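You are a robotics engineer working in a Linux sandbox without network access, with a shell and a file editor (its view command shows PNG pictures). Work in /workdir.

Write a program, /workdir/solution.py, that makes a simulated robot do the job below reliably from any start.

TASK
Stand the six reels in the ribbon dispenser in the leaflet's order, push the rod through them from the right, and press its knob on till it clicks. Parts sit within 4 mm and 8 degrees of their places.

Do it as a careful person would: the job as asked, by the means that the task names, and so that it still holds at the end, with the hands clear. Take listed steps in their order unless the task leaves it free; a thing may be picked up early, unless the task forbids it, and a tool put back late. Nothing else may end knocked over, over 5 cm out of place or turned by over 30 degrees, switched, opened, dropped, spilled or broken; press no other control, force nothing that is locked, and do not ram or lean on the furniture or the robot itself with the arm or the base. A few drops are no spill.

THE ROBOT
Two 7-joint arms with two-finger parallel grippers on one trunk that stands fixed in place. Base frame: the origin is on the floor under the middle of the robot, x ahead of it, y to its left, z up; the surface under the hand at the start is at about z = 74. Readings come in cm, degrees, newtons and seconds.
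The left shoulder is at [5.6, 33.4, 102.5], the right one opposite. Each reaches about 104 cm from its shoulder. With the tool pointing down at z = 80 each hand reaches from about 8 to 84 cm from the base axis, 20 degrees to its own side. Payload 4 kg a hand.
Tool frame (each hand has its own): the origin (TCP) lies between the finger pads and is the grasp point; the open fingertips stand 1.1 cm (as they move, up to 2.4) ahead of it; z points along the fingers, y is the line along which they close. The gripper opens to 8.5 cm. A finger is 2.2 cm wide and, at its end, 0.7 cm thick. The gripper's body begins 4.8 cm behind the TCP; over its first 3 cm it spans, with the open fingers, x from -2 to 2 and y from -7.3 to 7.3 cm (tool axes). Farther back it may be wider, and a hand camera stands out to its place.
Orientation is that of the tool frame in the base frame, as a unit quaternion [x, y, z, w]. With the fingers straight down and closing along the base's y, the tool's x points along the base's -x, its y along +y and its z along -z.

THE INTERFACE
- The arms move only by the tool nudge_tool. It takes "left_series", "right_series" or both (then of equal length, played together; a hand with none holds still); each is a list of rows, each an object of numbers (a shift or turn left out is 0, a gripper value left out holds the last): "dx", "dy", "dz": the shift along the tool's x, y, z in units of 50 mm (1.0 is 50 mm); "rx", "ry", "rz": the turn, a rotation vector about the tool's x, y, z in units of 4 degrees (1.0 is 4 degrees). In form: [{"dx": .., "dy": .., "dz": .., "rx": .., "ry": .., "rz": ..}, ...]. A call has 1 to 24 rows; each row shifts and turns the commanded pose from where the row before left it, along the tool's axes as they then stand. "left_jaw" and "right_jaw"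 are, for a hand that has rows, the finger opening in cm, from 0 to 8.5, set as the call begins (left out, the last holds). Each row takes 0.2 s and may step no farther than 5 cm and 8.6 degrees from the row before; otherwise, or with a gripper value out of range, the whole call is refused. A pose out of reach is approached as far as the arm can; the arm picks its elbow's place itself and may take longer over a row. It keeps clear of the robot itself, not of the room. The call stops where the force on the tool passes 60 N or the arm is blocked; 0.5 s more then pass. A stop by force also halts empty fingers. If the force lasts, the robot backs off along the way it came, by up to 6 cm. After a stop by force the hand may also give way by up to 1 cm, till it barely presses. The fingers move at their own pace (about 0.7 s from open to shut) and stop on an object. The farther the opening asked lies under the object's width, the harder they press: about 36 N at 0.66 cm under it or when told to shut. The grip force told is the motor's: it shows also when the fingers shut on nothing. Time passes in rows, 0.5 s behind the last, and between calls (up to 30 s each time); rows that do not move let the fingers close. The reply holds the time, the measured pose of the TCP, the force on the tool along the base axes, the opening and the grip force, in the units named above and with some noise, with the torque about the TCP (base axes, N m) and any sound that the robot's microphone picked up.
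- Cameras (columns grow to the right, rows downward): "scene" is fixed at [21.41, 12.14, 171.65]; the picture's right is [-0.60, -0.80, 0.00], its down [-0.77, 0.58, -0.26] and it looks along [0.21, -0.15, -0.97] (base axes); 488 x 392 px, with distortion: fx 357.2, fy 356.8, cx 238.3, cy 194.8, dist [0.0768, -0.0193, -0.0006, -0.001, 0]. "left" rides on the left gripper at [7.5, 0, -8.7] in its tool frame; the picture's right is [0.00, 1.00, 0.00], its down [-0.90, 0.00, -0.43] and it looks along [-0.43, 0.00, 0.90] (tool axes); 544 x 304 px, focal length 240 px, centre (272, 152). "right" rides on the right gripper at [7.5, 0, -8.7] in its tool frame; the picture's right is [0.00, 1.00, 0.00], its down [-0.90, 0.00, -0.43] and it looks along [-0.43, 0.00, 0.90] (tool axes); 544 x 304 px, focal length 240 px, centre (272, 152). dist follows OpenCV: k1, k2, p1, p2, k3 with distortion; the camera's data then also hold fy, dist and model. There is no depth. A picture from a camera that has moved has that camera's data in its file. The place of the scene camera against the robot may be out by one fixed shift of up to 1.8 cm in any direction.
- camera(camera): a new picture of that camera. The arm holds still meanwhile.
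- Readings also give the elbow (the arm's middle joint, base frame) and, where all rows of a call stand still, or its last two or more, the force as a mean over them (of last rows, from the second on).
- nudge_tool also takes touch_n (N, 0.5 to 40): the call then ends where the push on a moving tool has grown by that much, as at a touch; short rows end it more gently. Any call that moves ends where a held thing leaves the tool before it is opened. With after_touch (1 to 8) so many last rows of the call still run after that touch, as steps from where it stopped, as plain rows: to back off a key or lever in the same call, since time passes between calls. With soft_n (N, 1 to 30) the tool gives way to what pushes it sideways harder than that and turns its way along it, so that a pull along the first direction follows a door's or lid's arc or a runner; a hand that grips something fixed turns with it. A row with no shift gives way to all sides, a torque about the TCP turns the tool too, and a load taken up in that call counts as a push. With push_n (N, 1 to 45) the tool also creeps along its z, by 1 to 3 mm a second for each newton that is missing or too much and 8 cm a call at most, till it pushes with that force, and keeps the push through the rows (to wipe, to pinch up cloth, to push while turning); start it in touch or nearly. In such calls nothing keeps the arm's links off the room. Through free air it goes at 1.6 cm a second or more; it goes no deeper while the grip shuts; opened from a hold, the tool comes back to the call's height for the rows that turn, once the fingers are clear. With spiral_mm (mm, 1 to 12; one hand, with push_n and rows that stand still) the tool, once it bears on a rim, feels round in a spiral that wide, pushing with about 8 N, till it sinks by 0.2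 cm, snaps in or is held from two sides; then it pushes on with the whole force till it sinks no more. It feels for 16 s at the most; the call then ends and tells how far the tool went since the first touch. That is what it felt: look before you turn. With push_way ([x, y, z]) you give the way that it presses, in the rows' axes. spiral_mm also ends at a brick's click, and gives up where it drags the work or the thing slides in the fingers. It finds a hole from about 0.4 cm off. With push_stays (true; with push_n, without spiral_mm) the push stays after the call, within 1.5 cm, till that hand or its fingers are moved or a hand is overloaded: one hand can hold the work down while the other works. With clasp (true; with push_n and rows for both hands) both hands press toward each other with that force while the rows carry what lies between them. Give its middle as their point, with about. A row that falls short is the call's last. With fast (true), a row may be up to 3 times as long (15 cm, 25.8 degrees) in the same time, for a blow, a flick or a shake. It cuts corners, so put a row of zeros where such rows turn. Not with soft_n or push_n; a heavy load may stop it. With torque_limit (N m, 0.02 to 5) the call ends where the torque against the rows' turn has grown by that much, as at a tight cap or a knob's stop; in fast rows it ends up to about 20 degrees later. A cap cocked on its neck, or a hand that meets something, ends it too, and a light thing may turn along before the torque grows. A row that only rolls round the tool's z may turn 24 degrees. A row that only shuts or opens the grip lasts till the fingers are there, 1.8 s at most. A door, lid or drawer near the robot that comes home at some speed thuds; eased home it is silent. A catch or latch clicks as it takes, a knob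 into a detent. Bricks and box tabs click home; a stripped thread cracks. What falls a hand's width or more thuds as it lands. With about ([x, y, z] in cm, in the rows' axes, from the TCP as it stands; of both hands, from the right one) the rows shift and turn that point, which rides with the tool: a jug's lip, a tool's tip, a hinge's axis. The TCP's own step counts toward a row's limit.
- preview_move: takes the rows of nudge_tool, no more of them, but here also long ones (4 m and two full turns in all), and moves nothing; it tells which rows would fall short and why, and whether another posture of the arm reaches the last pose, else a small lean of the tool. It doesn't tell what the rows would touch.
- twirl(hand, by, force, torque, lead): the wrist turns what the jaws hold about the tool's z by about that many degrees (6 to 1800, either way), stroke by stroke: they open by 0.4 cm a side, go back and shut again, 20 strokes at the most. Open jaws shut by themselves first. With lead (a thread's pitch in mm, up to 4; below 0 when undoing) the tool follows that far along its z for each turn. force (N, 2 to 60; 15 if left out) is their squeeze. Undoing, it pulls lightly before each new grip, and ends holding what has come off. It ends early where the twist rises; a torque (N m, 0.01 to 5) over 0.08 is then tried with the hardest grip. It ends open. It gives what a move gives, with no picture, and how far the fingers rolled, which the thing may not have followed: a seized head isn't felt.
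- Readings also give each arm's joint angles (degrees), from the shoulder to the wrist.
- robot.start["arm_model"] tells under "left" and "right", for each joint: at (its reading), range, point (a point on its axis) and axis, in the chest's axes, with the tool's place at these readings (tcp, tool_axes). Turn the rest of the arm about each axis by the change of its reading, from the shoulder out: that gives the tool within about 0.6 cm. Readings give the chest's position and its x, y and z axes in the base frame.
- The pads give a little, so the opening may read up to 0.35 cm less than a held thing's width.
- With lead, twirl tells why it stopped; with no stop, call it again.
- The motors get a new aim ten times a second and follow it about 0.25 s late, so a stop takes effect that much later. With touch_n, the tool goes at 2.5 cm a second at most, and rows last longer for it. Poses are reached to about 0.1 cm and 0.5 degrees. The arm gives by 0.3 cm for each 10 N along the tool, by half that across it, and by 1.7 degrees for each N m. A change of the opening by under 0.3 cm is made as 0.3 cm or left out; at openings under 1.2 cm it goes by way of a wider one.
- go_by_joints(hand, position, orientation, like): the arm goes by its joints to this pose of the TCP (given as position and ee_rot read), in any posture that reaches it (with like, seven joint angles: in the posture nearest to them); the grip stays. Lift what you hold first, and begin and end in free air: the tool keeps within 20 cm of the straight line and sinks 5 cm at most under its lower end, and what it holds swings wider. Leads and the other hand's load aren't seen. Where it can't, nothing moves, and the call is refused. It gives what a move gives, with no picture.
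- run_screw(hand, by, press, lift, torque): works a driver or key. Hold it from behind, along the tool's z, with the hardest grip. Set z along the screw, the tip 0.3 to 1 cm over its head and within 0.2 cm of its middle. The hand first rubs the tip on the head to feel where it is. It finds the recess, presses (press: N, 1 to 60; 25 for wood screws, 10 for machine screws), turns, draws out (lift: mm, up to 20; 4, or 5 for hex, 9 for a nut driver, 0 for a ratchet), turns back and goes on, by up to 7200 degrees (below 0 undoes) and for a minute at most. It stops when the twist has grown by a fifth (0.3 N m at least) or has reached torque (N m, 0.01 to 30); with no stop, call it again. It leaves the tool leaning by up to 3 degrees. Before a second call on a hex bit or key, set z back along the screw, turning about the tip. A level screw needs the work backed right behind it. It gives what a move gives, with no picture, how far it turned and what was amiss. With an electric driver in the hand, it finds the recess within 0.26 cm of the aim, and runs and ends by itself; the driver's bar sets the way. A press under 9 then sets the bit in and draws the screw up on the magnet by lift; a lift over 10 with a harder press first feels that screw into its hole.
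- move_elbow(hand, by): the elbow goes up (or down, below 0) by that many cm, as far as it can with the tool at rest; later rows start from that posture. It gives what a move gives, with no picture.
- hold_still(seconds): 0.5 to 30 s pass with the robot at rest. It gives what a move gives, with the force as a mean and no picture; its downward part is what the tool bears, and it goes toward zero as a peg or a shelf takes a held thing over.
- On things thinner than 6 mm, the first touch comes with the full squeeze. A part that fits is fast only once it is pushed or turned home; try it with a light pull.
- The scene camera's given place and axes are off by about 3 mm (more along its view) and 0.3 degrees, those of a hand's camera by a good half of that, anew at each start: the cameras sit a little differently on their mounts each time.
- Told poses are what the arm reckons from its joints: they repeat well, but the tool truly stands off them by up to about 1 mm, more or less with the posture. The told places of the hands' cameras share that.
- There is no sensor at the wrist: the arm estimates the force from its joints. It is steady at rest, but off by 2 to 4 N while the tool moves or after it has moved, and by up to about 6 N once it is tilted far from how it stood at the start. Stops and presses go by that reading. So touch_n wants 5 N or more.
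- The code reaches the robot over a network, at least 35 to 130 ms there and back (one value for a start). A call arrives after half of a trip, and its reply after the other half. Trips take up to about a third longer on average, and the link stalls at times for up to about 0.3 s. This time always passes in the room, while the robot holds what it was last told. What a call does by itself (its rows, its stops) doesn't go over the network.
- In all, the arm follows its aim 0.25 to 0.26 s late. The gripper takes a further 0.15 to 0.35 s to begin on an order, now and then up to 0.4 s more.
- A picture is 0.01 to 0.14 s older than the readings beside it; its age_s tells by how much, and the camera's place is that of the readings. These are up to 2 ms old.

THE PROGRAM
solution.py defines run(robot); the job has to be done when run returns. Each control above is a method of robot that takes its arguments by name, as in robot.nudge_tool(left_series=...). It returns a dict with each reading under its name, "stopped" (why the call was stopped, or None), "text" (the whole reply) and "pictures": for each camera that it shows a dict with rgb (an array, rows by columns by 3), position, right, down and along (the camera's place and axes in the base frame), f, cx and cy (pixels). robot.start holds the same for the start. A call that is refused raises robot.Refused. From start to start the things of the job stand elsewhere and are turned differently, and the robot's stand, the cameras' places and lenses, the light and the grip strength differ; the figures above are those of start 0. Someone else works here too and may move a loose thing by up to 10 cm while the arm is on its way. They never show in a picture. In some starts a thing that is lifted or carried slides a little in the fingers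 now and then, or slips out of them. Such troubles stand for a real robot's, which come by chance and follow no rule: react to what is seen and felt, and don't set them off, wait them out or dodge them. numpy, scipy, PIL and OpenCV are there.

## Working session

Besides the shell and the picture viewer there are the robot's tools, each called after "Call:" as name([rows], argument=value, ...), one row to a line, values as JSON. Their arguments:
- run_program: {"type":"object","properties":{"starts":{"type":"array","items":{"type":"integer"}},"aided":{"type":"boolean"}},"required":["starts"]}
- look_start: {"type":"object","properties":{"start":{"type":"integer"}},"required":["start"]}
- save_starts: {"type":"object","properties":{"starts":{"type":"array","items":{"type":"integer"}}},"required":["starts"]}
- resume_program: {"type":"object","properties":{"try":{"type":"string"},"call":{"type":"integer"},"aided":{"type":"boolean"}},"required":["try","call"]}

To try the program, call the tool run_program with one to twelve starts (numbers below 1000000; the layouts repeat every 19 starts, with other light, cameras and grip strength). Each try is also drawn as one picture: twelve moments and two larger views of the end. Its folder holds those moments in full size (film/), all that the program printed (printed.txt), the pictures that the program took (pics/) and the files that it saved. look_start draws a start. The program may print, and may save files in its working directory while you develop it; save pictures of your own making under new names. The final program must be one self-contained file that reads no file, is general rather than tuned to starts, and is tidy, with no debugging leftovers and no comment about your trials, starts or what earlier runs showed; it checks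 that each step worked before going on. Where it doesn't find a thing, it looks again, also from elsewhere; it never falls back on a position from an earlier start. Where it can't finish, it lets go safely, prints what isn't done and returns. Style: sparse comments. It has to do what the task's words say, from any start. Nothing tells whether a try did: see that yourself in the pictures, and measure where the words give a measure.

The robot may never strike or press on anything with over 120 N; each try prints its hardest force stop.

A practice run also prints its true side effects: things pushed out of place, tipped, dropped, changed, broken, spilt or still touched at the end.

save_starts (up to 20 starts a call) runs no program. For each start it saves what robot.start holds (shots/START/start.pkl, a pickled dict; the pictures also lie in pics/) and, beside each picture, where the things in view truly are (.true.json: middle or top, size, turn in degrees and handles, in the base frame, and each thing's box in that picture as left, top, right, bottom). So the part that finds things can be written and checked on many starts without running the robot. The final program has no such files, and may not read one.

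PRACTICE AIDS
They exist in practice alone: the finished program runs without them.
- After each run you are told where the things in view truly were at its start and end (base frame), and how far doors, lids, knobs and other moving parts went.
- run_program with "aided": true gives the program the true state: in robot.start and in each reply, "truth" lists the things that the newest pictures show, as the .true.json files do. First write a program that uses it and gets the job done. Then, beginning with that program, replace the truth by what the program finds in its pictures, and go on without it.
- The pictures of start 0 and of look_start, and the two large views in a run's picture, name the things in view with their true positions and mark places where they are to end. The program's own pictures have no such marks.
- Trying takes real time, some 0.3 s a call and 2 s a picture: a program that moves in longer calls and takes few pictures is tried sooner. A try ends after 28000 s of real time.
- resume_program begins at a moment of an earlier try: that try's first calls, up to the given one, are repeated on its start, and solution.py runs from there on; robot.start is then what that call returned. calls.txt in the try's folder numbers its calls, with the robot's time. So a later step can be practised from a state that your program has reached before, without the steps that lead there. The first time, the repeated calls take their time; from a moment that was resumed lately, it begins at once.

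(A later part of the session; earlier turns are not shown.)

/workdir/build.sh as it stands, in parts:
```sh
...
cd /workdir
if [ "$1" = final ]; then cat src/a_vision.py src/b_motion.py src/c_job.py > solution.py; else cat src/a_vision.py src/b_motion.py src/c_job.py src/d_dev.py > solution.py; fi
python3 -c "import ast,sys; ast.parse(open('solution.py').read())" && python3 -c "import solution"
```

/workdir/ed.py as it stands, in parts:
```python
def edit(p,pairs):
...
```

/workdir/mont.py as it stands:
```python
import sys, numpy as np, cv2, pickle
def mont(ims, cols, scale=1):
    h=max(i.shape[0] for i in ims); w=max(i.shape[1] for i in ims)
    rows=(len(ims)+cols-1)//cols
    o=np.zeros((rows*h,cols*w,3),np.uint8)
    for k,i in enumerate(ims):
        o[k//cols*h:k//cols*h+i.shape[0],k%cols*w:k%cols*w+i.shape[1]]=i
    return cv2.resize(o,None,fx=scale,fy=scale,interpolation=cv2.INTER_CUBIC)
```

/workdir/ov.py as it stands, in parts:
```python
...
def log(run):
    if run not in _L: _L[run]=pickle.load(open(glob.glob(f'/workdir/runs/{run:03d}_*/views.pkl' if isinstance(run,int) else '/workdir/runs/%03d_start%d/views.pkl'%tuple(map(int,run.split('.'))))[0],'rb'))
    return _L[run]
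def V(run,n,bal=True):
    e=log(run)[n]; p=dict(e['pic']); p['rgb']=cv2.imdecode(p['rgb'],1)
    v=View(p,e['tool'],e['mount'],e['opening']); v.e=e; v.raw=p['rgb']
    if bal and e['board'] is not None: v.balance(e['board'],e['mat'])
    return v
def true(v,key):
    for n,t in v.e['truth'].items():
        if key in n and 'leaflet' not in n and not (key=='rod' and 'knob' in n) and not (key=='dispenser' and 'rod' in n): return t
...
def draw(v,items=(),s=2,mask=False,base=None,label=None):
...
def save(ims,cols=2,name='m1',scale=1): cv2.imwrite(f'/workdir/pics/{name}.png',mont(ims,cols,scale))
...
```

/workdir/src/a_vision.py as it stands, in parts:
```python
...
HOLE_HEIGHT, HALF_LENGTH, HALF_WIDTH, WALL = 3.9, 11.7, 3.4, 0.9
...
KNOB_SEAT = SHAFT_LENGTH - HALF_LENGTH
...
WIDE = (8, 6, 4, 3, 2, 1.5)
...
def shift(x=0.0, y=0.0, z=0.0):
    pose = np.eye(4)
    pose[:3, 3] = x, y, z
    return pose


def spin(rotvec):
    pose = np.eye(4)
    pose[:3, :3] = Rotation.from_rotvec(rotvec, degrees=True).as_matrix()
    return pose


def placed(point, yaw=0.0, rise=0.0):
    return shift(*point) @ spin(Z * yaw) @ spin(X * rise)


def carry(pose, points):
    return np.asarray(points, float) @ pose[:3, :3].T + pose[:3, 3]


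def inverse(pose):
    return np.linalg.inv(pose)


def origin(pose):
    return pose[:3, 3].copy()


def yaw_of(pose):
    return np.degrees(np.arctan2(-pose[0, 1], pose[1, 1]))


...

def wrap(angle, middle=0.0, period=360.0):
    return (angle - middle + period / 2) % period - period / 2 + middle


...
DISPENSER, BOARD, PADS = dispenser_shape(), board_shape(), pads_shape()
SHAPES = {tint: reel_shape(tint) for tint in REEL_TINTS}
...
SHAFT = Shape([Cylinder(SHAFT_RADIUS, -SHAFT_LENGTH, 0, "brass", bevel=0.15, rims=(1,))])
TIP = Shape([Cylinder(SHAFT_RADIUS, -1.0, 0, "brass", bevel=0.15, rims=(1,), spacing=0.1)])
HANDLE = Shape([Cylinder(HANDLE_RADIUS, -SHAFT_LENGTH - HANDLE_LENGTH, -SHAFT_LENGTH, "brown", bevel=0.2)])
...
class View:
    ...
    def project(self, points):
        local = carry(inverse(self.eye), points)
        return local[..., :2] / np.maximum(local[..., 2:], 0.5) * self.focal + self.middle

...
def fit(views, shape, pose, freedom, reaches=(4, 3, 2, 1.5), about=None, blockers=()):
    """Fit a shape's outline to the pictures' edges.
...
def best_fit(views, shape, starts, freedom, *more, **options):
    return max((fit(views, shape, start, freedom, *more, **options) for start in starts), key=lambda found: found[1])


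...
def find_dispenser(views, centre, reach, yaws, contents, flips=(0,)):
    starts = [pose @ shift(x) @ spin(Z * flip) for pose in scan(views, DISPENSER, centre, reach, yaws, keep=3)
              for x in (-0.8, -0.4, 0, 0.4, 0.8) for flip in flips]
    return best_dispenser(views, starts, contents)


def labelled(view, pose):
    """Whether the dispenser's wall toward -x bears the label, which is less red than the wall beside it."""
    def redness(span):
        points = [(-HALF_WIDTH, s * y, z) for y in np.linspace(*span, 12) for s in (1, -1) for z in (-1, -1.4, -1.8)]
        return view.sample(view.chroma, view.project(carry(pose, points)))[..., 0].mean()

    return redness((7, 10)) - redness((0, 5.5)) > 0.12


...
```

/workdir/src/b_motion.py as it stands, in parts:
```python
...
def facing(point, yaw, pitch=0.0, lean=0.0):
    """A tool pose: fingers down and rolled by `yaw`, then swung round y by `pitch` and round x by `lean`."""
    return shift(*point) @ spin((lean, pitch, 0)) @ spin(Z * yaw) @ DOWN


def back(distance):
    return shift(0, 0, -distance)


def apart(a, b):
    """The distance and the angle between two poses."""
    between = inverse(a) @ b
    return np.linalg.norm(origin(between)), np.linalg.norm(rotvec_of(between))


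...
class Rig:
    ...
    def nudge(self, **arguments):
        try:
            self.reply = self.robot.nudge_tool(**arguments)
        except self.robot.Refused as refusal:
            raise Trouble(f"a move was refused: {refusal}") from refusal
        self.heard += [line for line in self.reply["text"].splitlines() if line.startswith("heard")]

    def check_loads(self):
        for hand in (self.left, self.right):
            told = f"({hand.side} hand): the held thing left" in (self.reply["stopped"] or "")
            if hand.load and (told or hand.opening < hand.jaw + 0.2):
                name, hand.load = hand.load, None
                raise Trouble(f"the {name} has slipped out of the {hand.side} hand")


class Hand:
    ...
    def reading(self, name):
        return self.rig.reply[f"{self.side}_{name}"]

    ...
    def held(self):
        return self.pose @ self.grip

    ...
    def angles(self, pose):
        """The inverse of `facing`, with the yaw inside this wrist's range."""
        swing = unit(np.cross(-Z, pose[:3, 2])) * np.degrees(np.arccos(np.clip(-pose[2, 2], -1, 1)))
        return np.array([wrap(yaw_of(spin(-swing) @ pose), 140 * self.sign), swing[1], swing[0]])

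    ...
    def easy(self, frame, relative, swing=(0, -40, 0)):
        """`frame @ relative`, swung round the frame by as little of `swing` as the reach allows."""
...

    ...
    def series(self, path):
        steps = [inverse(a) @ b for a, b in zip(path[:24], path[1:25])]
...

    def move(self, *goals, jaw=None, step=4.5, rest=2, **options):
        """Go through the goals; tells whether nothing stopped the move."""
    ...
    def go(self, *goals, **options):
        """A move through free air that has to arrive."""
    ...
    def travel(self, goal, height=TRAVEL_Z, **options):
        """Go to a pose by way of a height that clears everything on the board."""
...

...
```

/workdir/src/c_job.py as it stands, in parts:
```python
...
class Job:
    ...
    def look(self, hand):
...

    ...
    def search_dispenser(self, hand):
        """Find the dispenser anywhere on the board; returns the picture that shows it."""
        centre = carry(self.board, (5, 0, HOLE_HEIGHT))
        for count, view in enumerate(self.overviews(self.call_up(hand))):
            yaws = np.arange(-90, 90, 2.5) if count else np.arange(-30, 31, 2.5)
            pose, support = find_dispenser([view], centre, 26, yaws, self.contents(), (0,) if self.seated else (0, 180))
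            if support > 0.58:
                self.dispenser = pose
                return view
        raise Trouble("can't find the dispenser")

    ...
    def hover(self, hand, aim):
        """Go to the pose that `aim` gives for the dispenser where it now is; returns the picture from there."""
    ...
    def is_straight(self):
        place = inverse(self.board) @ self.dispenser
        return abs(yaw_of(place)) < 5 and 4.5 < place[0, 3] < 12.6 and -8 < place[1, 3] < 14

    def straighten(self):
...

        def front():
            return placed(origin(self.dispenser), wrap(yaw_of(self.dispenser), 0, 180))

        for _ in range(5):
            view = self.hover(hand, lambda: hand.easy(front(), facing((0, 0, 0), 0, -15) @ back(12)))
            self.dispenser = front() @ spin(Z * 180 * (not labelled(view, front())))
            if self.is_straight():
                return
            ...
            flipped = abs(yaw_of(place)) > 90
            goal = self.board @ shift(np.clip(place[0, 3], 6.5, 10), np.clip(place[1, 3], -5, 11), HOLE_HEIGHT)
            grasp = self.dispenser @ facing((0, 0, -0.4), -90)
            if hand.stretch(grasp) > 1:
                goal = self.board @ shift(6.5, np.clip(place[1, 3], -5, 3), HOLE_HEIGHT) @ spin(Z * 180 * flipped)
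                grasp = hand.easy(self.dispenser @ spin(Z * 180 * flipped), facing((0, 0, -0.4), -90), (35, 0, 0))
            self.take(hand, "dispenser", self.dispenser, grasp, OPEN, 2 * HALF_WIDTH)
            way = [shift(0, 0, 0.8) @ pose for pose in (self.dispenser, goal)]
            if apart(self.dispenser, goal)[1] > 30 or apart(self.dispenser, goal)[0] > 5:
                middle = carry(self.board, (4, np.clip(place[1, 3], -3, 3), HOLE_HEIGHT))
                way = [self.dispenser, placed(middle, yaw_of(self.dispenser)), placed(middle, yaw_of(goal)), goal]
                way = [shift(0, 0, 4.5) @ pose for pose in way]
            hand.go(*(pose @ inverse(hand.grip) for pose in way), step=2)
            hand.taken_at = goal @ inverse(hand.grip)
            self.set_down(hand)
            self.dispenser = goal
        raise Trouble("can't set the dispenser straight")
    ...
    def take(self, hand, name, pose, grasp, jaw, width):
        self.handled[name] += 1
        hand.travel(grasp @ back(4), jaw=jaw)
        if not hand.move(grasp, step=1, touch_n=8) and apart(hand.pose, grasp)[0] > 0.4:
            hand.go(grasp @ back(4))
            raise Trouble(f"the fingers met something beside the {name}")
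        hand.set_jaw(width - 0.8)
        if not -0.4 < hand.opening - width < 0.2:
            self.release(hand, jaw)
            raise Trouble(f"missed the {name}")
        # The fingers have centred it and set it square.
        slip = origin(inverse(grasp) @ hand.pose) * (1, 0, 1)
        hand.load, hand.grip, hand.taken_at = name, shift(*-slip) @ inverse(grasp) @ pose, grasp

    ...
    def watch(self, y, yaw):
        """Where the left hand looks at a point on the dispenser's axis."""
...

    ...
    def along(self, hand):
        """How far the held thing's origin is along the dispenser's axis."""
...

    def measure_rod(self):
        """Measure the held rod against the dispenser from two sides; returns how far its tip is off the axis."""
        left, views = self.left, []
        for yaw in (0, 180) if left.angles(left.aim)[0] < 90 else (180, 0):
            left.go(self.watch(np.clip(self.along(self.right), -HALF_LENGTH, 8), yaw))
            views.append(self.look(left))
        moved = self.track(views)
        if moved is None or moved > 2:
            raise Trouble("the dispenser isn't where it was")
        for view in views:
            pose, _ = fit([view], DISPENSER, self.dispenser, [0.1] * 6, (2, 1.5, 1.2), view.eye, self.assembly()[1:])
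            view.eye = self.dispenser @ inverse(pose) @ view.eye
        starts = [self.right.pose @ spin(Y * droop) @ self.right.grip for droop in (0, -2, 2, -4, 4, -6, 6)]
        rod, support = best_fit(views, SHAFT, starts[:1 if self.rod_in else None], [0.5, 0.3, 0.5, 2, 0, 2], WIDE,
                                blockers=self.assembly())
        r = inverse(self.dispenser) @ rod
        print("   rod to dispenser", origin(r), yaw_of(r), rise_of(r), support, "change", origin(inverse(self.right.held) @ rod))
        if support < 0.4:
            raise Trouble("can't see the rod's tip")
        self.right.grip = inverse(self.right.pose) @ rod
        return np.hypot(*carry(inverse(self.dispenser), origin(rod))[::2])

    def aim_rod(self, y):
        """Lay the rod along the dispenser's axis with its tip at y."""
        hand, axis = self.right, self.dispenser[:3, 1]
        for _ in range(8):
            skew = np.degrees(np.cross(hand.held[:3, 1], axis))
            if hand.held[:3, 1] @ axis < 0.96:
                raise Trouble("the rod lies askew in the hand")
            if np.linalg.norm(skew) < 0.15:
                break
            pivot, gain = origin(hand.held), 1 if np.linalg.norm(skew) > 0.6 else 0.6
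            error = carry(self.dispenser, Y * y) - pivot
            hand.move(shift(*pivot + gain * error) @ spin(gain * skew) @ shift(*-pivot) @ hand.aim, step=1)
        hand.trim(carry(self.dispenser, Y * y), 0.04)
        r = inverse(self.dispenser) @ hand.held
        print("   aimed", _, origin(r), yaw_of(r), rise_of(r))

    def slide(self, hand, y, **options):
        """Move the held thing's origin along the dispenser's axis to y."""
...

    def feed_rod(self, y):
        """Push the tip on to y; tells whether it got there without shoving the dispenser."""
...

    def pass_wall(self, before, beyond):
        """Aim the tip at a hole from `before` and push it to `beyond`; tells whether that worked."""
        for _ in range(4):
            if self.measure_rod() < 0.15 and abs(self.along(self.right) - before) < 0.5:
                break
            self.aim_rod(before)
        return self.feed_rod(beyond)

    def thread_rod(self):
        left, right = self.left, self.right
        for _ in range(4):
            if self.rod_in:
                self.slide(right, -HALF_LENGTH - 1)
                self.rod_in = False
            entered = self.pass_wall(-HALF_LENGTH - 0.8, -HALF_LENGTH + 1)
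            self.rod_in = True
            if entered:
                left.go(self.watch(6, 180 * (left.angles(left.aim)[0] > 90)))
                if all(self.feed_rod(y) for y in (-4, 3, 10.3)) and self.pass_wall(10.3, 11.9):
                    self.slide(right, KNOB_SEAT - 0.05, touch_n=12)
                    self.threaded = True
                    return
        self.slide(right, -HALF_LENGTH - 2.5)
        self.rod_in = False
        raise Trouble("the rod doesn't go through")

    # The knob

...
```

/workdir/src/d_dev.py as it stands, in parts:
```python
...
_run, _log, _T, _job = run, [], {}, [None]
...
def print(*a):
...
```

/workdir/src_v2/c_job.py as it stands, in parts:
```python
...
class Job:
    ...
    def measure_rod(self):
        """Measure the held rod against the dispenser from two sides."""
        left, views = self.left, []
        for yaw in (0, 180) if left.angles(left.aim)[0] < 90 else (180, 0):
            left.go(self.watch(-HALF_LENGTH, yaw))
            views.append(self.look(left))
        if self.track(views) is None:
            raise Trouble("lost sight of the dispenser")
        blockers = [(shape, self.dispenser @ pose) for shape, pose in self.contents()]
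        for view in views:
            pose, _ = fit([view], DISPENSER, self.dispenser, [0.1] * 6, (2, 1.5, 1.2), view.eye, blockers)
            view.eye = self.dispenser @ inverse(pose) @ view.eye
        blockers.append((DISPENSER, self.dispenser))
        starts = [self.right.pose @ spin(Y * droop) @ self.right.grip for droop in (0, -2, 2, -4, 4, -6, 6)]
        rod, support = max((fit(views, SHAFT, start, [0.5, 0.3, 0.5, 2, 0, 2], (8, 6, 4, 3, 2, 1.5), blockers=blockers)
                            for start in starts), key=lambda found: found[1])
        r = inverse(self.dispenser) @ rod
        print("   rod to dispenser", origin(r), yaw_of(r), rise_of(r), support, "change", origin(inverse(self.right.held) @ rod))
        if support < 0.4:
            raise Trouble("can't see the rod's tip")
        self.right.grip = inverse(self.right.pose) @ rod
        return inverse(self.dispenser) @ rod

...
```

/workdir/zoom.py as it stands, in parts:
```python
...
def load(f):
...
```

```bash
cd /workdir && head -30 runs/019_start5/log.txt | cut -c1-220; sed -n 10,22p runs/019_start5/calls.txt; python3 ov.py 19.5 6 7 8 9 10 11; grep -n "rod to disp\|fed\|aimed\|Setback\|knob\|tip\|press\|inspect" runs/019_start24/log.txt | tail -48 | cut -c1-160
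```

```text
   find_board (v0, v1) ([38.64 -4.64 74.48] yaw -1.5 rise -0.0, 0.76) TRUE [38.6, -4.6, 75.3] -92.0 0
   find_board (v2) ([38.61 -4.67 74.51] yaw -1.5 rise -0.0, 0.82) TRUE [38.6, -4.6, 75.3] -92.0 0
[5] read_leaflet
   read_order v3 (white, teal, yellow, pink, brown, purple)
   read_order v4 (white, teal, yellow, pink, brown, purple)
[9] search_dispenser right
   find_dispenser (v5) ([48.71  6.21 78.41] yaw -176.0 rise -0.0, 0.78) TRUE [48.7, 6.2, 77.3] 94.0 0
   spot v5 white [ 28.63 -24.25  77.21] yaw -4.1 rise -0.0 TRUE [28.7, -24.1, 77.3] -2.0 90
   spot v5 brown [ 29.09 -19.1   77.21] yaw -3.3 rise 0.0 TRUE [28.8, -18.9, 77.3] -2.0 90
   spot v5 pink [29.6  10.36 77.21] yaw 4.0 rise -0.0 TRUE [29.7, 10.3, 77.3] -2.0 90
   spot v5 purple [29.75 15.58 77.21] yaw 0.4 rise -0.0 TRUE [29.8, 15.5, 77.3] -2.0 90
   spot v5 teal [29.88 20.63 77.21] yaw -2.8 rise 0.0 TRUE [30.0, 20.7, 77.3] -2.0 90
   spot v5 yellow [ 28.66 -29.46  77.21] yaw -0.8 rise -0.0 TRUE [28.6, -29.3, 77.3] -2.0 90
   spot v5 knob [37.52 15.8  75.61] yaw 66.8 rise 90.0 TRUE [37.5, 15.5, 76.2] 158.0 93
   spot v5 rod [37.33  4.64 75.49] yaw -1.5 rise 0.0 TRUE [36.9, -8.9, 76.6] 178.0 90
[11] straighten
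   follow_dispenser (v6) ([48.78  6.21 78.41] yaw -176.1 rise 0.0, 0.69) TRUE [48.7, 6.2, 77.3] 94.0 0
[13] take right dispenser
      !16 ["stopped in row 7 (right hand): the force on the tool changed by as much as was asked; the commanded pose now lies on the row's line, as far along as the tool got"]
Setback: the dispenser has slipped out of the right hand.
[18] put_back left
[19] put_back right
[20] search_dispenser right
   find_dispenser (v7) ([41.2  -6.77 78.41] yaw -167.3 rise -0.0, 0.56) TRUE [40.5, -7.2, 78.8] 103.0 15
   find_dispenser (v8) ([40.53 -8.35 78.41] yaw -167.0 rise 0.0, 0.37) TRUE [40.5, -7.2, 78.8] 103.0 15
   find_dispenser (v9) ([41.73 -7.74 78.41] yaw 17.3 rise -0.0, 0.34) TRUE [40.5, -7.2, 78.8] 103.0 15
   find_dispenser (v10) ([41.75 -6.79 78.41] yaw -168.7 rise 0.0, 0.43) TRUE [40.5, -7.2, 78.8] 103.0 15
   find_dispenser (v11) ([40.9  -7.58 78.41] yaw 14.2 rise 0.0, 0.48) TRUE [40.5, -7.2, 78.8] 103.0 15
Setback: can't find the dispenser.
[31] put_back left
10 29.6 s nudge_tool
11 29.7 s camera
12 34.6 s nudge_tool
13 34.7 s camera
14 40.2 s nudge_tool
15 44.4 s nudge_tool
16 46.9 s nudge_tool
17 49.9 s nudge_tool
18 55.2 s nudge_tool
19 56.4 s nudge_tool
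20 57.8 s nudge_tool
21 63.6 s nudge_tool
22 64.4 s nudge_tool
14:   spot v5 knob [37.57 15.84 75.59] yaw 74.8 rise 90.0 TRUE [37.5, 15.5, 76.2] 158.0 93
58:   rod to dispenser [ -0.05 -14.22   0.24] -0.36 0.45 0.96 change [-0.01 -0.1   0.14]
59:   aimed 7 [  0.02 -12.41  -0.1 ] 0.07 -0.29
61:   rod to dispenser [  0.01 -12.36  -0.22] 0.21 -0.73 0.93 change [-0.03  0.07 -0.12]
62:   aimed 7 [ -0.01 -12.45   0.03] 0.23 -0.15
64:   rod to dispenser [ -0.05 -12.46   0.06] 0.21 -0.03 0.93 change [-0.04  0.01  0.04]
66:   fed -10.70 -10.72
68:   fed -4 -4.06
70:   fed 3 2.97
72:   fed 10.30 10.27
74:   rod to dispenser [ 0.16 10.43  0.13] -0.75 0.43 0.39 change [ 0.03  0.18 -0.1 ]
75:Setback: can't see the rod's tip.
79:   rod to dispenser [  0.06 -12.63   0.  ] -0.45 -0.37 0.93 change [ 0.02 -0.03 -0.24]
81:   fed -10.70 -10.65
83:   fed -4 -4.07
85:   fed 3 3.11
87:   fed 10.30 10.26
89:   rod to dispenser [ 0.06 10.71 -0.05] 0.04 -0.17 0.58 change [-0.1   0.21 -0.19]
92:   fed 11.90 11.90
93:[198] press_knob
94:[198] take_knob
95:   spot v50 knob [37.49 15.71 75.59] yaw -10.0 rise 90.0 TRUE [37.5, 15.5, 76.2] 158.0 93
96:   knob [37.5  15.44 76.24] yaw -0.6 rise -3.7 0.91 0.27 0.01
97:[204] take left knob
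98:   knob in hand [-0.    0.06  0.1 ] 0.89
99:   knob in hand [0.   0.05 0.1 ] 0.94
100:   tip [ 0.07 12.42  0.  ] 0.91
101:   knob on 0.07 0 0.27 (0.90, 1.50, 0.30)
102:   press (1.20, 3.80, 0.80) -0.08 ()
103:   press (0.10, 6.70, 0.50) -0.14 ()
104:   press (0.30, 9.60, 0.10) -0.17 ()
106:   press (-0.20, 12.20, 0.20) -0.27 (heard: snap)
109:[227] inspect
111:   inspect the rod [-0.05 -0.07 -0.  ] 0.86
112:   inspect the knob [ 0.05 -0.06 -0.  ] 0.88
```

View /workdir/pics/m1.png

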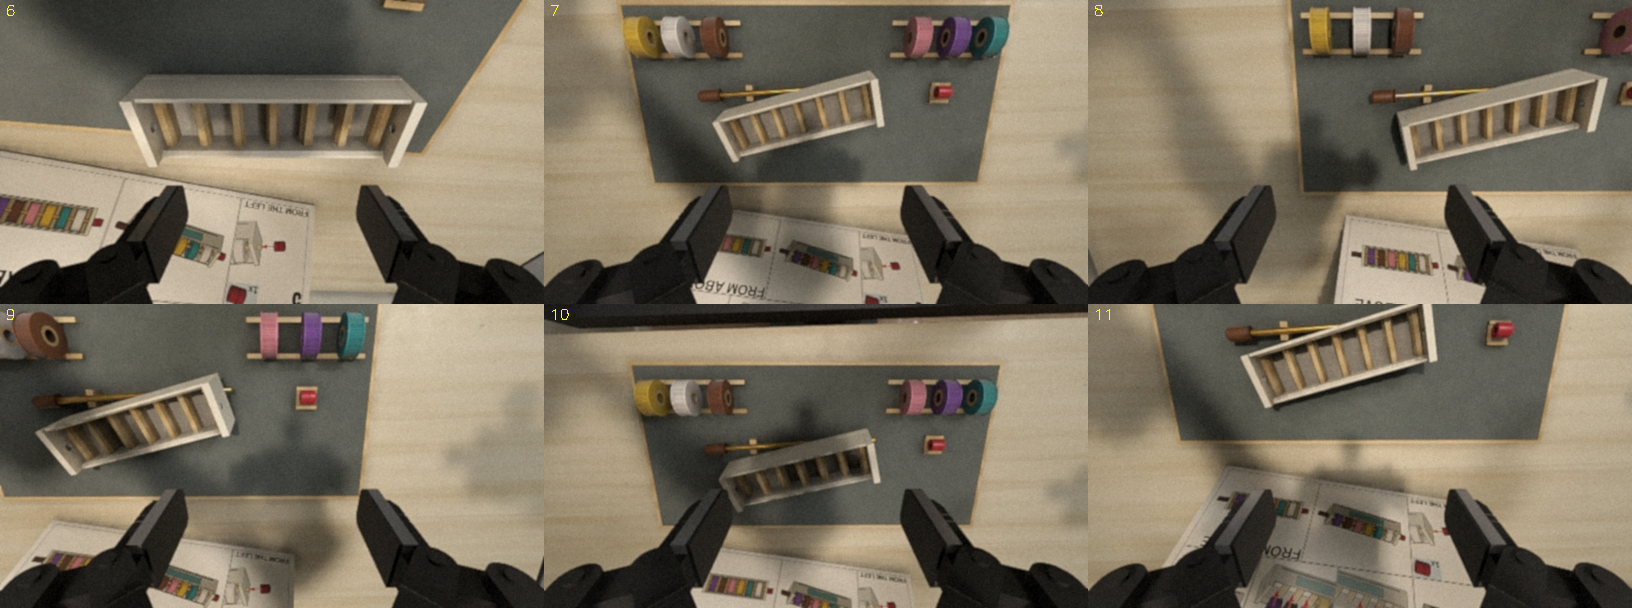

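```bash
cd /workdir && cp solution.py /tmp/keep.py && cat > solution.py <<'E'
def run(robot):
    s=robot.start
    print(s["right_opening"], s["right_grasp_force"], s["right_position"], s["right_ee_rot"], s["stopped"])
    print([ (t["name"],t["centre"],t["yaw"],t["tilt"]) for t in robot.camera(camera="right")["truth"] if "ribbon" in t["name"]])
E
grep -n "take right" -A3 runs/018_start5/log.txt | head -5 | cut -c1-200
```

```text
17:[11] take right dispenser
18-   follow_dispenser (v6) ([49.03  5.75 78.41] yaw -1.5 rise -0.0, 0.65) TRUE [49.0, 5.8, 77.3] -92.0 0
19-[22] stand_reel 0
20-   spot v7 white [ 28.72 -24.19  77.21] yaw -1.9 rise 0.0 TRUE [28.7, -24.1, 77.3] -2.0 90
--
```

Call:
resume_program(try="019_start5", call=18, aided=true)

```text
start 5: the program ran to its end; ended at 55 s after 1 calls; force stops 0; side effects: none; picture: runs/020_start5/film.png
truly, at the start (base frame, cm): ribbon dispenser middle [48.7, 6.2, 77.3], turned 94.0 degrees; white tulle reel middle [28.7, -24.1, 77.3], turned -2.0 degrees; teal tulle reel middle [30.0, 20.7, 77.3], turned -2.0 degrees; yellow satin reel middle [28.6, -29.3, 77.3], turned -2.0 degrees; pink lace reel middle [29.7, 10.3, 77.3], turned -2.0 degrees; brown velvet reel middle [28.8, -18.9, 77.3], turned -2.0 degrees; purple satin reel middle [29.8, 15.5, 77.3], turned -2.0 degrees; dispenser rod middle [36.9, -8.9, 76.6], turned 178.0 degrees; rod knob middle [37.5, 15.5, 76.2], turned 158.0 degrees; reel project board middle [38.6, -4.6, 75.3], turned -92.0 degrees; dispenser leaflet middle [70.2, -8.8, 87.3], turned -101.0 degrees
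truly, at the end (base frame, cm): ribbon dispenser middle [40.5, -7.2, 78.8], turned 103.0 degrees; white tulle reel middle [28.7, -24.1, 77.3], turned -2.0 degrees; teal tulle reel middle [30.0, 20.7, 77.3], turned -2.0 degrees; yellow satin reel middle [28.6, -29.3, 77.3], turned -2.0 degrees; pink lace reel middle [29.7, 10.3, 77.3], turned -2.0 degrees; brown velvet reel middle [28.9, -18.9, 77.3], turned -2.0 degrees; purple satin reel middle [29.8, 15.5, 77.3], turned -2.0 degrees; dispenser rod middle [36.6, -9.0, 76.8], turned -15.0 degrees; rod knob middle [37.5, 15.5, 76.2], turned 158.0 degrees; reel project board middle [38.6, -4.6, 75.3], turned -92.0 degrees; dispenser leaflet middle [70.2, -8.8, 87.3], turned -101.0 degrees
6.08 0.1 [42.74, -1.78, 83.39] [0.979, 0.204, 0.002, 0.0] None
[('ribbon dispenser', [40.5, -7.2, 78.8], 103.0, 15)]
```

Call:
resume_program(try="019_start5", call=17, aided=true)

```text
start 5: the program ran to its end; ended at 50 s after 1 calls; force stops 0; side effects: reel holder is still touched; reel holder does not stay where it was left; picture: runs/021_start5/film.png
truly, at the start (base frame, cm): ribbon dispenser middle [48.7, 6.2, 77.3], turned 94.0 degrees; white tulle reel middle [28.7, -24.1, 77.3], turned -2.0 degrees; teal tulle reel middle [30.0, 20.7, 77.3], turned -2.0 degrees; yellow satin reel middle [28.6, -29.3, 77.3], turned -2.0 degrees; pink lace reel middle [29.7, 10.3, 77.3], turned -2.0 degrees; brown velvet reel middle [28.8, -18.9, 77.3], turned -2.0 degrees; purple satin reel middle [29.8, 15.5, 77.3], turned -2.0 degrees; dispenser rod middle [36.9, -8.9, 76.6], turned 178.0 degrees; rod knob middle [37.5, 15.5, 76.2], turned 158.0 degrees; reel project board middle [38.6, -4.6,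 75.3], turned -92.0 degrees; dispenser leaflet middle [70.2, -8.8, 87.3], turned -101.0 degrees
truly, at the end (base frame, cm): ribbon dispenser middle [43.7, 0.7, 77.9], turned 92.0 degrees; white tulle reel middle [28.7, -24.1, 77.3], turned -2.0 degrees; teal tulle reel middle [30.0, 20.7, 77.3], turned -2.0 degrees; pink lace reel middle [29.7, 10.3, 77.3], turned -2.0 degrees; brown velvet reel middle [28.9, -18.9, 77.3], turned -2.0 degrees; purple satin reel middle [29.8, 15.5, 77.3], turned -2.0 degrees; dispenser rod middle [36.9, -8.9, 76.6], turned 178.0 degrees; rod knob middle [37.5, 15.5, 76.2], turned 158.0 degrees; reel project board middle [38.6, -4.6, 75.3], turned -92.0 degrees; dispenser leaflet middle [70.2, -8.8, 87.3], turned -101.0 degrees
6.4 6.7 [48.59, 6.11, 78.92] [0.731, -0.682, -0.007, 0.007] None
[('ribbon dispenser', [43.7, 0.7, 77.9], 92.0, 10)]
```

Call:
resume_program(try="019_start5", call=14, aided=true)

```text
start 5: the program ran to its end; ended at 40 s after 1 calls; force stops 0; side effects: none; picture: runs/022_start5/film.png
truly, at the start (base frame, cm): ribbon dispenser middle [48.7, 6.2, 77.3], turned 94.0 degrees; white tulle reel middle [28.7, -24.1, 77.3], turned -2.0 degrees; teal tulle reel middle [30.0, 20.7, 77.3], turned -2.0 degrees; yellow satin reel middle [28.6, -29.3, 77.3], turned -2.0 degrees; pink lace reel middle [29.7, 10.3, 77.3], turned -2.0 degrees; brown velvet reel middle [28.8, -18.9, 77.3], turned -2.0 degrees; purple satin reel middle [29.8, 15.5, 77.3], turned -2.0 degrees; dispenser rod middle [36.9, -8.9, 76.6], turned 178.0 degrees; rod knob middle [37.5, 15.5, 76.2], turned 158.0 degrees; reel project board middle [38.6, -4.6, 75.3], turned -92.0 degrees; dispenser leaflet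 middle [70.2, -8.8, 87.3], turned -101.0 degrees
truly, at the end (base frame, cm): ribbon dispenser middle [48.7, 6.2, 77.3], turned 94.0 degrees; white tulle reel middle [28.7, -24.1, 77.3], turned -2.0 degrees; teal tulle reel middle [30.0, 20.7, 77.3], turned -2.0 degrees; pink lace reel middle [29.7, 10.3, 77.3], turned -2.0 degrees; brown velvet reel middle [28.8, -18.9, 77.3], turned -2.0 degrees; purple satin reel middle [29.8, 15.5, 77.3], turned -2.0 degrees; dispenser rod middle [36.9, -8.9, 76.6], turned 178.0 degrees; rod knob middle [37.5, 15.5, 76.2], turned 158.0 degrees; reel project board middle [38.6, -4.6, 75.3], turned -92.0 degrees; dispenser leaflet middle [70.2, -8.8, 87.3], turned -101.0 degrees
8.52 0.1 [47.73, 6.12, 89.2] [0.989, 0.139, 0.048, 0.003] None
[('ribbon dispenser', [48.7, 6.2, 77.3], 94.0, 0)]
```

Call:
resume_program(try="019_start5", call=15, aided=true)

```text
start 5: the program ran to its end; ended at 44 s after 1 calls; force stops 0; side effects: none; picture: runs/023_start5/film.png
truly, at the start (base frame, cm): ribbon dispenser middle [48.7, 6.2, 77.3], turned 94.0 degrees; white tulle reel middle [28.7, -24.1, 77.3], turned -2.0 degrees; teal tulle reel middle [30.0, 20.7, 77.3], turned -2.0 degrees; yellow satin reel middle [28.6, -29.3, 77.3], turned -2.0 degrees; pink lace reel middle [29.7, 10.3, 77.3], turned -2.0 degrees; brown velvet reel middle [28.8, -18.9, 77.3], turned -2.0 degrees; purple satin reel middle [29.8, 15.5, 77.3], turned -2.0 degrees; dispenser rod middle [36.9, -8.9, 76.6], turned 178.0 degrees; rod knob middle [37.5, 15.5, 76.2], turned 158.0 degrees; reel project board middle [38.6, -4.6, 75.3], turned -92.0 degrees; dispenser leaflet middle [70.2, -8.8, 87.3], turned -101.0 degrees
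truly, at the end (base frame, cm): ribbon dispenser middle [43.1, 0.7, 77.3], turned 92.0 degrees; white tulle reel middle [28.7, -24.1, 77.3], turned -2.0 degrees; teal tulle reel middle [30.0, 20.7, 77.3], turned -2.0 degrees; pink lace reel middle [29.7, 10.3, 77.3], turned -2.0 degrees; purple satin reel middle [29.8, 15.5, 77.3], turned -2.0 degrees; dispenser rod middle [36.9, -8.9, 76.6], turned 178.0 degrees; rod knob middle [37.5, 15.5, 76.2], turned 158.0 degrees; reel project board middle [38.6, -4.6, 75.3], turned -92.0 degrees; dispenser leaflet middle [70.2, -8.8, 87.3], turned -101.0 degrees
8.52 0.0 [48.86, 6.16, 81.83] [0.73, -0.684, 0.001, 0.0] None
[('ribbon dispenser', [43.1, 0.7, 77.3], 92.0, 0)]
```

```bash
cd /workdir && cat > t17.py <<'E'
from ov import *
ims=[]
for run in ['19.24','19.25','19.26']:
    L=log(run)
    ns=[n for n,e in enumerate(L) if e['held'].get('right',[0])[0]=='rod' and 10<carry(inverse(e['dispenser']),origin(e['held']['right'][1]))[1]<11]
    # pairs: the two measuring views
    ns=[n for n in ns if n+1 in ns and n-1 in ns and abs(L[n]['tool']-L[n+1]['tool']).max()>.5]
    for n in ns:
        vs=[V(run,n),V(run,n+1)]; e=L[n+2]; D=e['dispenser']; held=L[n]['held']['right'][1]
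        asm=[(DISPENSER,D)]+[(SHAPES[c],D@shift(0,(2.5-i)*3.4)) for i,c in enumerate(e['order'])]
        for v in vs:
            pose,_=fit([v],DISPENSER,D,[.1]*6,(2,1.5,1.2),v.eye,asm[1:]); v.eye=D@inverse(pose)@v.eye
        p,s=fit(vs,TIP,held,[.4,.3,.4,0,0,0],WIDE,blockers=asm)
        q,s2=fit(vs,SHAFT,held,[.5,.3,.5,2,0,2],WIDE,blockers=asm)
        t=true(vs[0],'rod'); d=true(vs[0],'ribbon')
        print(run,n,'held',origin(inverse(D)@held),'tip',origin(inverse(D)@p),round(s,2),'shaft',origin(inverse(D)@q),round(s2,2),t['centre'],t['foot_top_z'],d['centre'])
        for v in vs:
            c=v.project(origin(p)).astype(int); im=draw(v,[(TIP,p,asm)],s=4); ims.append(im[4*(c[1]-35):4*(c[1]+35),4*(c[0]-45):4*(c[0]+45)])
save(ims,4)
E
python3 t17.py; grep -h "rod to disp\|aimed\|fed 1[01]" runs/019_start2[56]/log.txt | cut -c1-150
```

```text
19.24 39 held [ 0.13 10.26  0.23] tip [ 0.06 10.37  0.17] 0.56 shaft [ 0.19 10.4   0.05] 0.39 [48.9, 2.3, 78.6] [77.3, 79.9] [48.9, 6.1, 77.3]
19.24 47 held [ 0.16 10.49  0.14] tip [ 0.08 10.64 -0.01] 0.44 shaft [ 0.05 10.72 -0.04] 0.62 [48.9, 2.3, 78.6] [77.3, 80.0] [48.9, 6.1, 77.4]
19.25 37 held [-0.09 10.3  -0.  ] tip [-0.1  10.36 -0.02] 0.58 shaft [-0.05 10.37  0.09] 0.44 [56.1, -11.0, 78.5] [77.2, 79.7] [56.2, -7.1, 77.3]
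19.26 37 held [ 0.01 10.26 -0.32] tip [ 0.02 10.45 -0.24] 0.14 shaft [-0.03 10.48 -0.05] 0.51 [72.2, -17.9, 78.4] [77.2, 79.7] [72.2, -14.2, 77.3]
   rod to dispenser [ -0.09 -14.09  -0.08] 0.15 -0.17 0.94 change [ 0.04  0.06 -0.11]
   aimed 7 [  0.   -12.51   0.01] 0.08 0.08
   rod to dispenser [ -0.06 -12.48  -0.12] 0.22 -0.13 0.92 change [-0.05  0.02 -0.08]
   fed 10.30 10.28
   rod to dispenser [-0.05 10.37  0.09] -0.27 -0.01 0.44 change [0.04 0.07 0.09]
   fed 11.90 11.91
   rod to dispenser [ -0.05 -14.14  -1.31] -0.38 -2.71 0.86 change [-0.09  0.02 -1.32]
   aimed 7 [ -0.02 -12.51  -0.03] 0.04 0.21
   rod to dispenser [ -0.04 -12.62  -0.11] 0.10 0.11 0.87 change [-0.02 -0.13 -0.08]
   fed 10.30 10.31
   rod to dispenser [-0.05 10.48 -0.03] -0.80 -0.31 0.48 change [-0.03  0.19  0.3 ]
   fed 11.90 11.86
```

View /workdir/pics/m1.png

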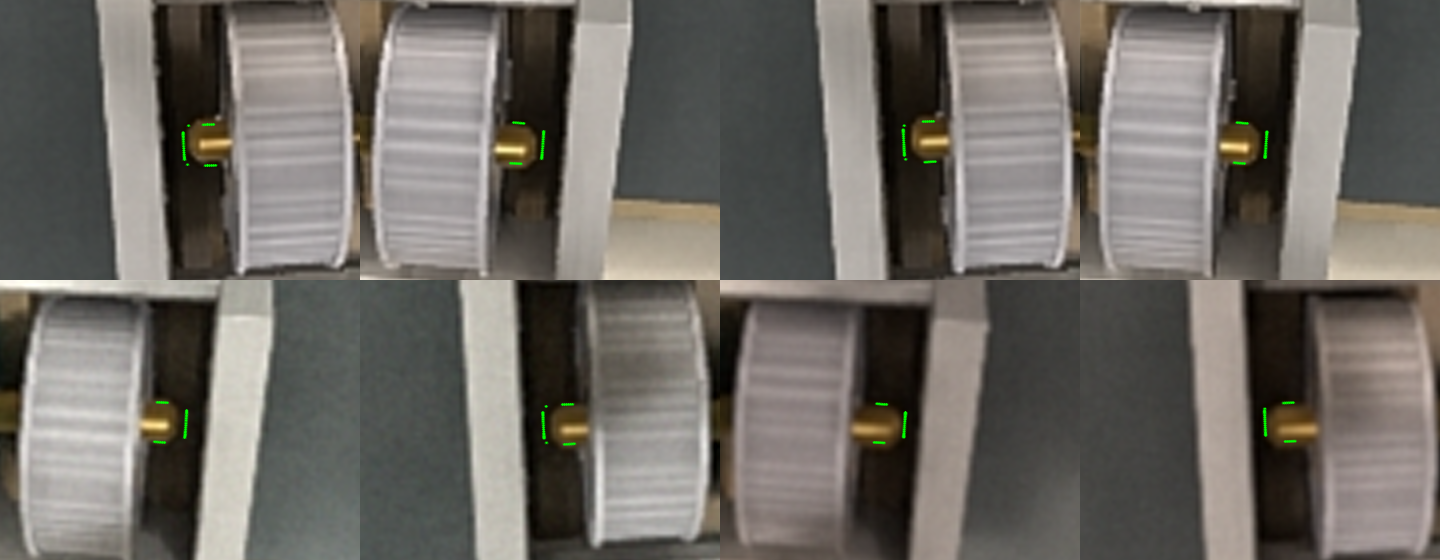

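```bash
cd /workdir && cat > t18.py <<'E'
from ov import *
def tilted(views,pose):
    starts=[pose@shift(x,0,lift)@spin((pitch,roll,0)) for x in (-.8,0,.8) for lift in (0.5,1.8) for roll in (-20,-10,0,10,20) for pitch in (-6,0,6)]
    return best_fit(views,DISPENSER,starts,[.4,.4,.5,2,4,1.5],(4,3,2,1.5,1.5))
ims=[]
for run,n in [('19.5',k) for k in (7,8,9,10,11,5,6)]:
    v=V(run,n); B=v.e['board']; t0=time.time()
    p,s=find_dispenser([v],carry(B,(5,0,HOLE_HEIGHT)),26,np.arange(-90,90,2.5),[],(0,180))
    t1=time.time()
    q,s2=max((tilted([v],p@spin(Z*f)) for f in (0,180)),key=lambda f:f[1]); t=true(v,'ribbon')
    print(n,origin(p),round(yaw_of(p)),round(s,2),'|',carry(q,(0,0,-1.15)),round(yaw_of(q)),q[:3,2],round(np.degrees(np.arccos(q[2,2])),1),round(s2,2),t['centre'],t['yaw'],t['tilt'],round(t1-t0,1),round(time.time()-t1,1))
    ims.append(draw(v,[(DISPENSER,q)],s=1.3))
save(ims[:4],2)
E
python3 t18.py
```

```text
7 [41.2  -6.77 78.41] -167 0.56 | [40.52 -7.2  78.66] -167 [0.24 0.02 0.97] 14.1 0.78 [40.5, -7.2, 78.8] 103.0 15 5.5 1.4
8 [40.53 -8.35 78.41] -167 0.37 | [40.75 -8.48 79.6 ] 14 [ 0.31 -0.06  0.95] 18.3 0.53 [40.5, -7.2, 78.8] 103.0 15 5.4 1.5
9 [41.73 -7.74 78.41] 17 0.34 | [40.78 -8.36 78.41] 14 [0.27 0.   0.96] 15.8 0.45 [40.5, -7.2, 78.8] 103.0 15 5.5 1.5
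10 [41.75 -6.79 78.41] -169 0.43 | [40.59 -7.2  78.55] -167 [0.25 0.   0.97] 14.3 0.7 [40.5, -7.2, 78.8] 103.0 15 5.4 1.4
11 [40.9  -7.58 78.41] 14 0.48 | [40.51 -7.28 78.84] -167 [ 0.26 -0.02  0.96] 15.3 0.78 [40.5, -7.2, 78.8] 103.0 15 5.1 1.4
5 [48.71  6.21 78.41] -176 0.78 | [48.73  6.2  77.25] -176 [-0.   -0.01  1.  ] 0.5 0.77 [48.7, 6.2, 77.3] 94.0 0 5.5 1.5
6 [48.78  6.2  78.41] -176 0.69 | [48.78  6.22 77.29] -176 [-0.  0.  1.] 0.3 0.74 [48.7, 6.2, 77.3] 94.0 0 5.6 1.5
```

View /workdir/pics/m1.png

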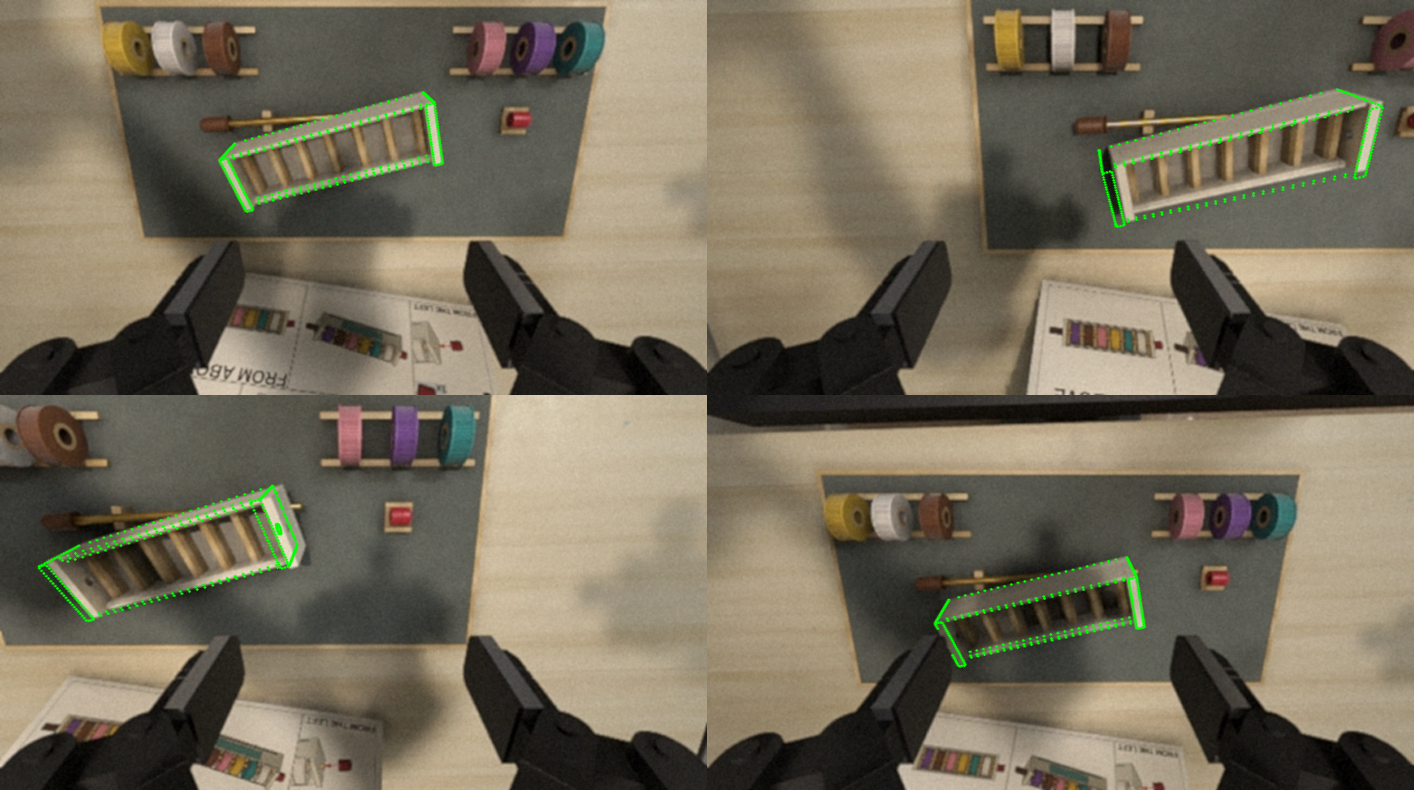

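```bash
cd /workdir && python3 - <<'E'
from ed import edit
edit('src/a_vision.py',[
('''def labelled(''','''def tilted_dispenser(view, level):
    """The dispenser with one side on something, from the level pose that looks most like it."""
    sight = origin(view.eye) - origin(level)
    starts = [shift(*sight / sight[2] * lift) @ level @ shift(x) @ spin((pitch, roll, 0)) @ spin(Z * flip)
              for lift, x, pitch, roll, flip in itertools.product((0.5, 1.8), (-0.8, 0, 0.8), (-6, 0, 6), range(-20, 21, 10), (0, 180))]
    return best_fit([view], DISPENSER, starts, [0.4, 0.4, 0.5, 2, 4, 1.5], (4, 3, 2, 1.5, 1.5))


def labelled('''),
('''def wrap(''','''def tilt_of(pose):
    return np.degrees(np.arccos(np.clip(pose[2, 2], -1, 1)))


def wrap('''),
])
edit('src/c_job.py',[
('''            if support > 0.58:
''','''            if self.handled["dispenser"] and not self.seated:
                tilted, its_support = tilted_dispenser(view, pose)
                if tilt_of(tilted) > 4 and its_support > support + 0.08:
                    pose, support = tilted, its_support
            if support > 0.58:
'''),
("return abs(yaw_of(place)) < 5 and","return abs(yaw_of(place)) < 5 and tilt_of(place) < 3 and"),
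('''        def front():
            return placed(origin(self.dispenser), wrap(yaw_of(self.dispenser), 0, 180))

        for _ in range(5):
            view = self.hover(hand, lambda: hand.easy(front(), facing((0, 0, 0), 0, -15) @ back(12)))
            self.dispenser = front() @ spin(Z * 180 * (not labelled(view, front())))
''','''        def toward(point):
            return self.dispenser @ spin(Z * 180 * (carry(inverse(self.dispenser), point)[0] > 0))

        for _ in range(5):
            view = self.hover(hand, lambda: hand.easy(toward(hand.shoulder * (1, 0, 0)), facing((0, 0, 0), 0, -15) @ back(12)))
            front = toward(origin(view.eye))
            self.dispenser = front @ spin(Z * 180 * (not labelled(view, front)))
'''),
("if apart(self.dispenser, goal)[1] > 30 or apart(self.dispenser, goal)[0] > 5:","if apart(self.dispenser, goal)[1] > 30 or apart(self.dispenser, goal)[0] > 5 or tilt_of(place) > 3:"),
('''        hand.travel(grasp @ back(4), jaw=jaw)
        if not hand.move(grasp, step=1, touch_n=8) and apart(hand.pose, grasp)[0] > 0.4:
''','''        hand.travel(grasp @ back(4), jaw=jaw)
        shape = {**SHAPES, "dispenser": DISPENSER, "rod": HANDLE}[name]
        found, support = fit([self.look(hand)], shape, pose, [0.3, 0.3, 0.1, 0, 0, 0], (6, 4, 3, 2))
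        print("   last look", name, pose, origin(inverse(pose) @ found), support)
        hand.rig.note(pose)
        if not hand.move(grasp, step=1, touch_n=8) and apart(hand.pose, grasp)[0] > 0.3:
'''),
('''        if not -0.4 < hand.opening - width < 0.2:
''','''        print("   grip", name, hand.opening, hand.reading("grasp_force"))
        if not -0.37 < hand.opening - width < 0.2 or hand.reading("grasp_force") < 10:
'''),
('''            left.go(self.watch(np.clip(self.along(self.right), -HALF_LENGTH, 8), yaw))''','''            left.go(self.watch(-HALF_LENGTH, yaw))'''),
("starts[:1 if self.rod_in else None]","starts"),
('''    def aim_rod(self, y):
        """Lay the rod along the dispenser's axis with its tip at y."""
        hand, axis = self.right, self.dispenser[:3, 1]
''','''    def aim_rod(self, y, slant):
        """Lay the rod along the dispenser's axis, turned by `slant`, with its tip at y."""
        hand, axis = self.right, (self.dispenser @ spin(slant))[:3, 1]
'''),
(('    def pass_wall(','        self.slide(right, -HALF_LENGTH - 2.5)'),'''    def thread_rod(self):
        left, right, door = self.left, self.right, -HALF_LENGTH - 0.8
        for slant in np.array([0 * X, 0 * X, X, -X, Z, -Z]) * 0.6:
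            if self.rod_in:
                self.slide(right, door)
                self.rod_in = False
            for _ in range(4):
                on_aim = self.measure_rod() < 0.15 and abs(self.along(right) - door) < 0.5
                self.aim_rod(door, slant)
                if on_aim:
                    break
            self.rod_in = True
            if self.feed_rod(-HALF_LENGTH + 1):
                left.go(self.watch(6, 180 * (left.angles(left.aim)[0] > 90)))
                if all(self.feed_rod(y) for y in (-4, 3, 10.2, 11.9)):
                    self.slide(right, KNOB_SEAT - 0.05, touch_n=12)
                    self.threaded = True
                    return
'''),
])
edit('src/d_dev.py',[
("def run(robot):\n",'''Rig.note = lambda s, pose: _log[-1].update(expected=pose)
# scenario: (load, nth move while holding it, share of the way, tilt before letting go)
_plan, _count, _move = [], collections.Counter(), Hand.move
def _m(self, *goals, **k):
    if self.load: _count[self.load] += 1
    for name, n, share, tilt in _plan:
        if name == self.load and _count[name] == n:
            path = self.path(goals or [self.aim], 1, 3)
            _move(self, *path[1:max(2, int(len(path) * share))][::3], path[max(1, int(len(path) * share) - 1)], rest=0)
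            if tilt:
                c = origin(self.held); _move(self, shift(*c) @ spin(self.held[:3, 0] * tilt) @ shift(*-c) @ self.aim)
            print("DROP", name, self.held)
            jaw = self.jaw; s = self.series([self.aim, self.aim])
            self.rig.nudge(**s, **{self.side + "_jaw": min(8.5, jaw + 2.5)}); self.rig.nudge(**s, **{self.side + "_jaw": jaw})
            self.rig.check_loads()
    return _move(self, *goals, **k)
Hand.move = _m
_PLANS = {}
def run(robot):
    for t in robot.start.get("truth", []):
        if "board" in t["name"]: _plan.extend(next((p for c, p in _PLANS.items() if np.allclose(c, t["centre"][:2], atol=0.25)), []))
'''),
])
E
cat > plan.py <<'E'
import sys,re,json,glob
def centre(k):
    for f in glob.glob(f'/workdir/shots/{k%19}/pics/*.true.json')+glob.glob(f'/workdir/shots/{k%19+19}/pics/*.true.json'):
        j=json.load(open(f)); j=j if isinstance(j,list) else j.get('things',j)
        for t in j:
            if 'board' in t['name']: return tuple(t['centre'][:2])
p={centre(k):v for k,v in eval(sys.argv[1]).items()}
s=open('/workdir/solution.py').read().replace('_PLANS = {}','_PLANS = '+repr(p)); open('/workdir/solution.py','w').write(s); print(p)
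E
./build.sh && python3 plan.py '{0:[("white",1,.5,0),("yellow",2,1,0),("brown",1,.6,60),("knob",1,.5,0)], 4:[("teal",1,.2,0),("pink",1,.45,60),("rod",2,.5,0),("knob",1,.6,70)], 2:[("dispenser",1,.45,0),("purple",1,.9,0),("rod",32,1,0)]}'
```

```text
{(46.4, -9.0): [('white', 1, 0.5, 0), ('yellow', 2, 1, 0), ('brown', 1, 0.6, 60), ('knob', 1, 0.5, 0)], (38.4, -16.0): [('teal', 1, 0.2, 0), ('pink', 1, 0.45, 60), ('rod', 2, 0.5, 0), ('knob', 1, 0.6, 70)], (44.1, -12.4): [('dispenser', 1, 0.45, 0), ('purple', 1, 0.9, 0), ('rod', 32, 1, 0)]}
```

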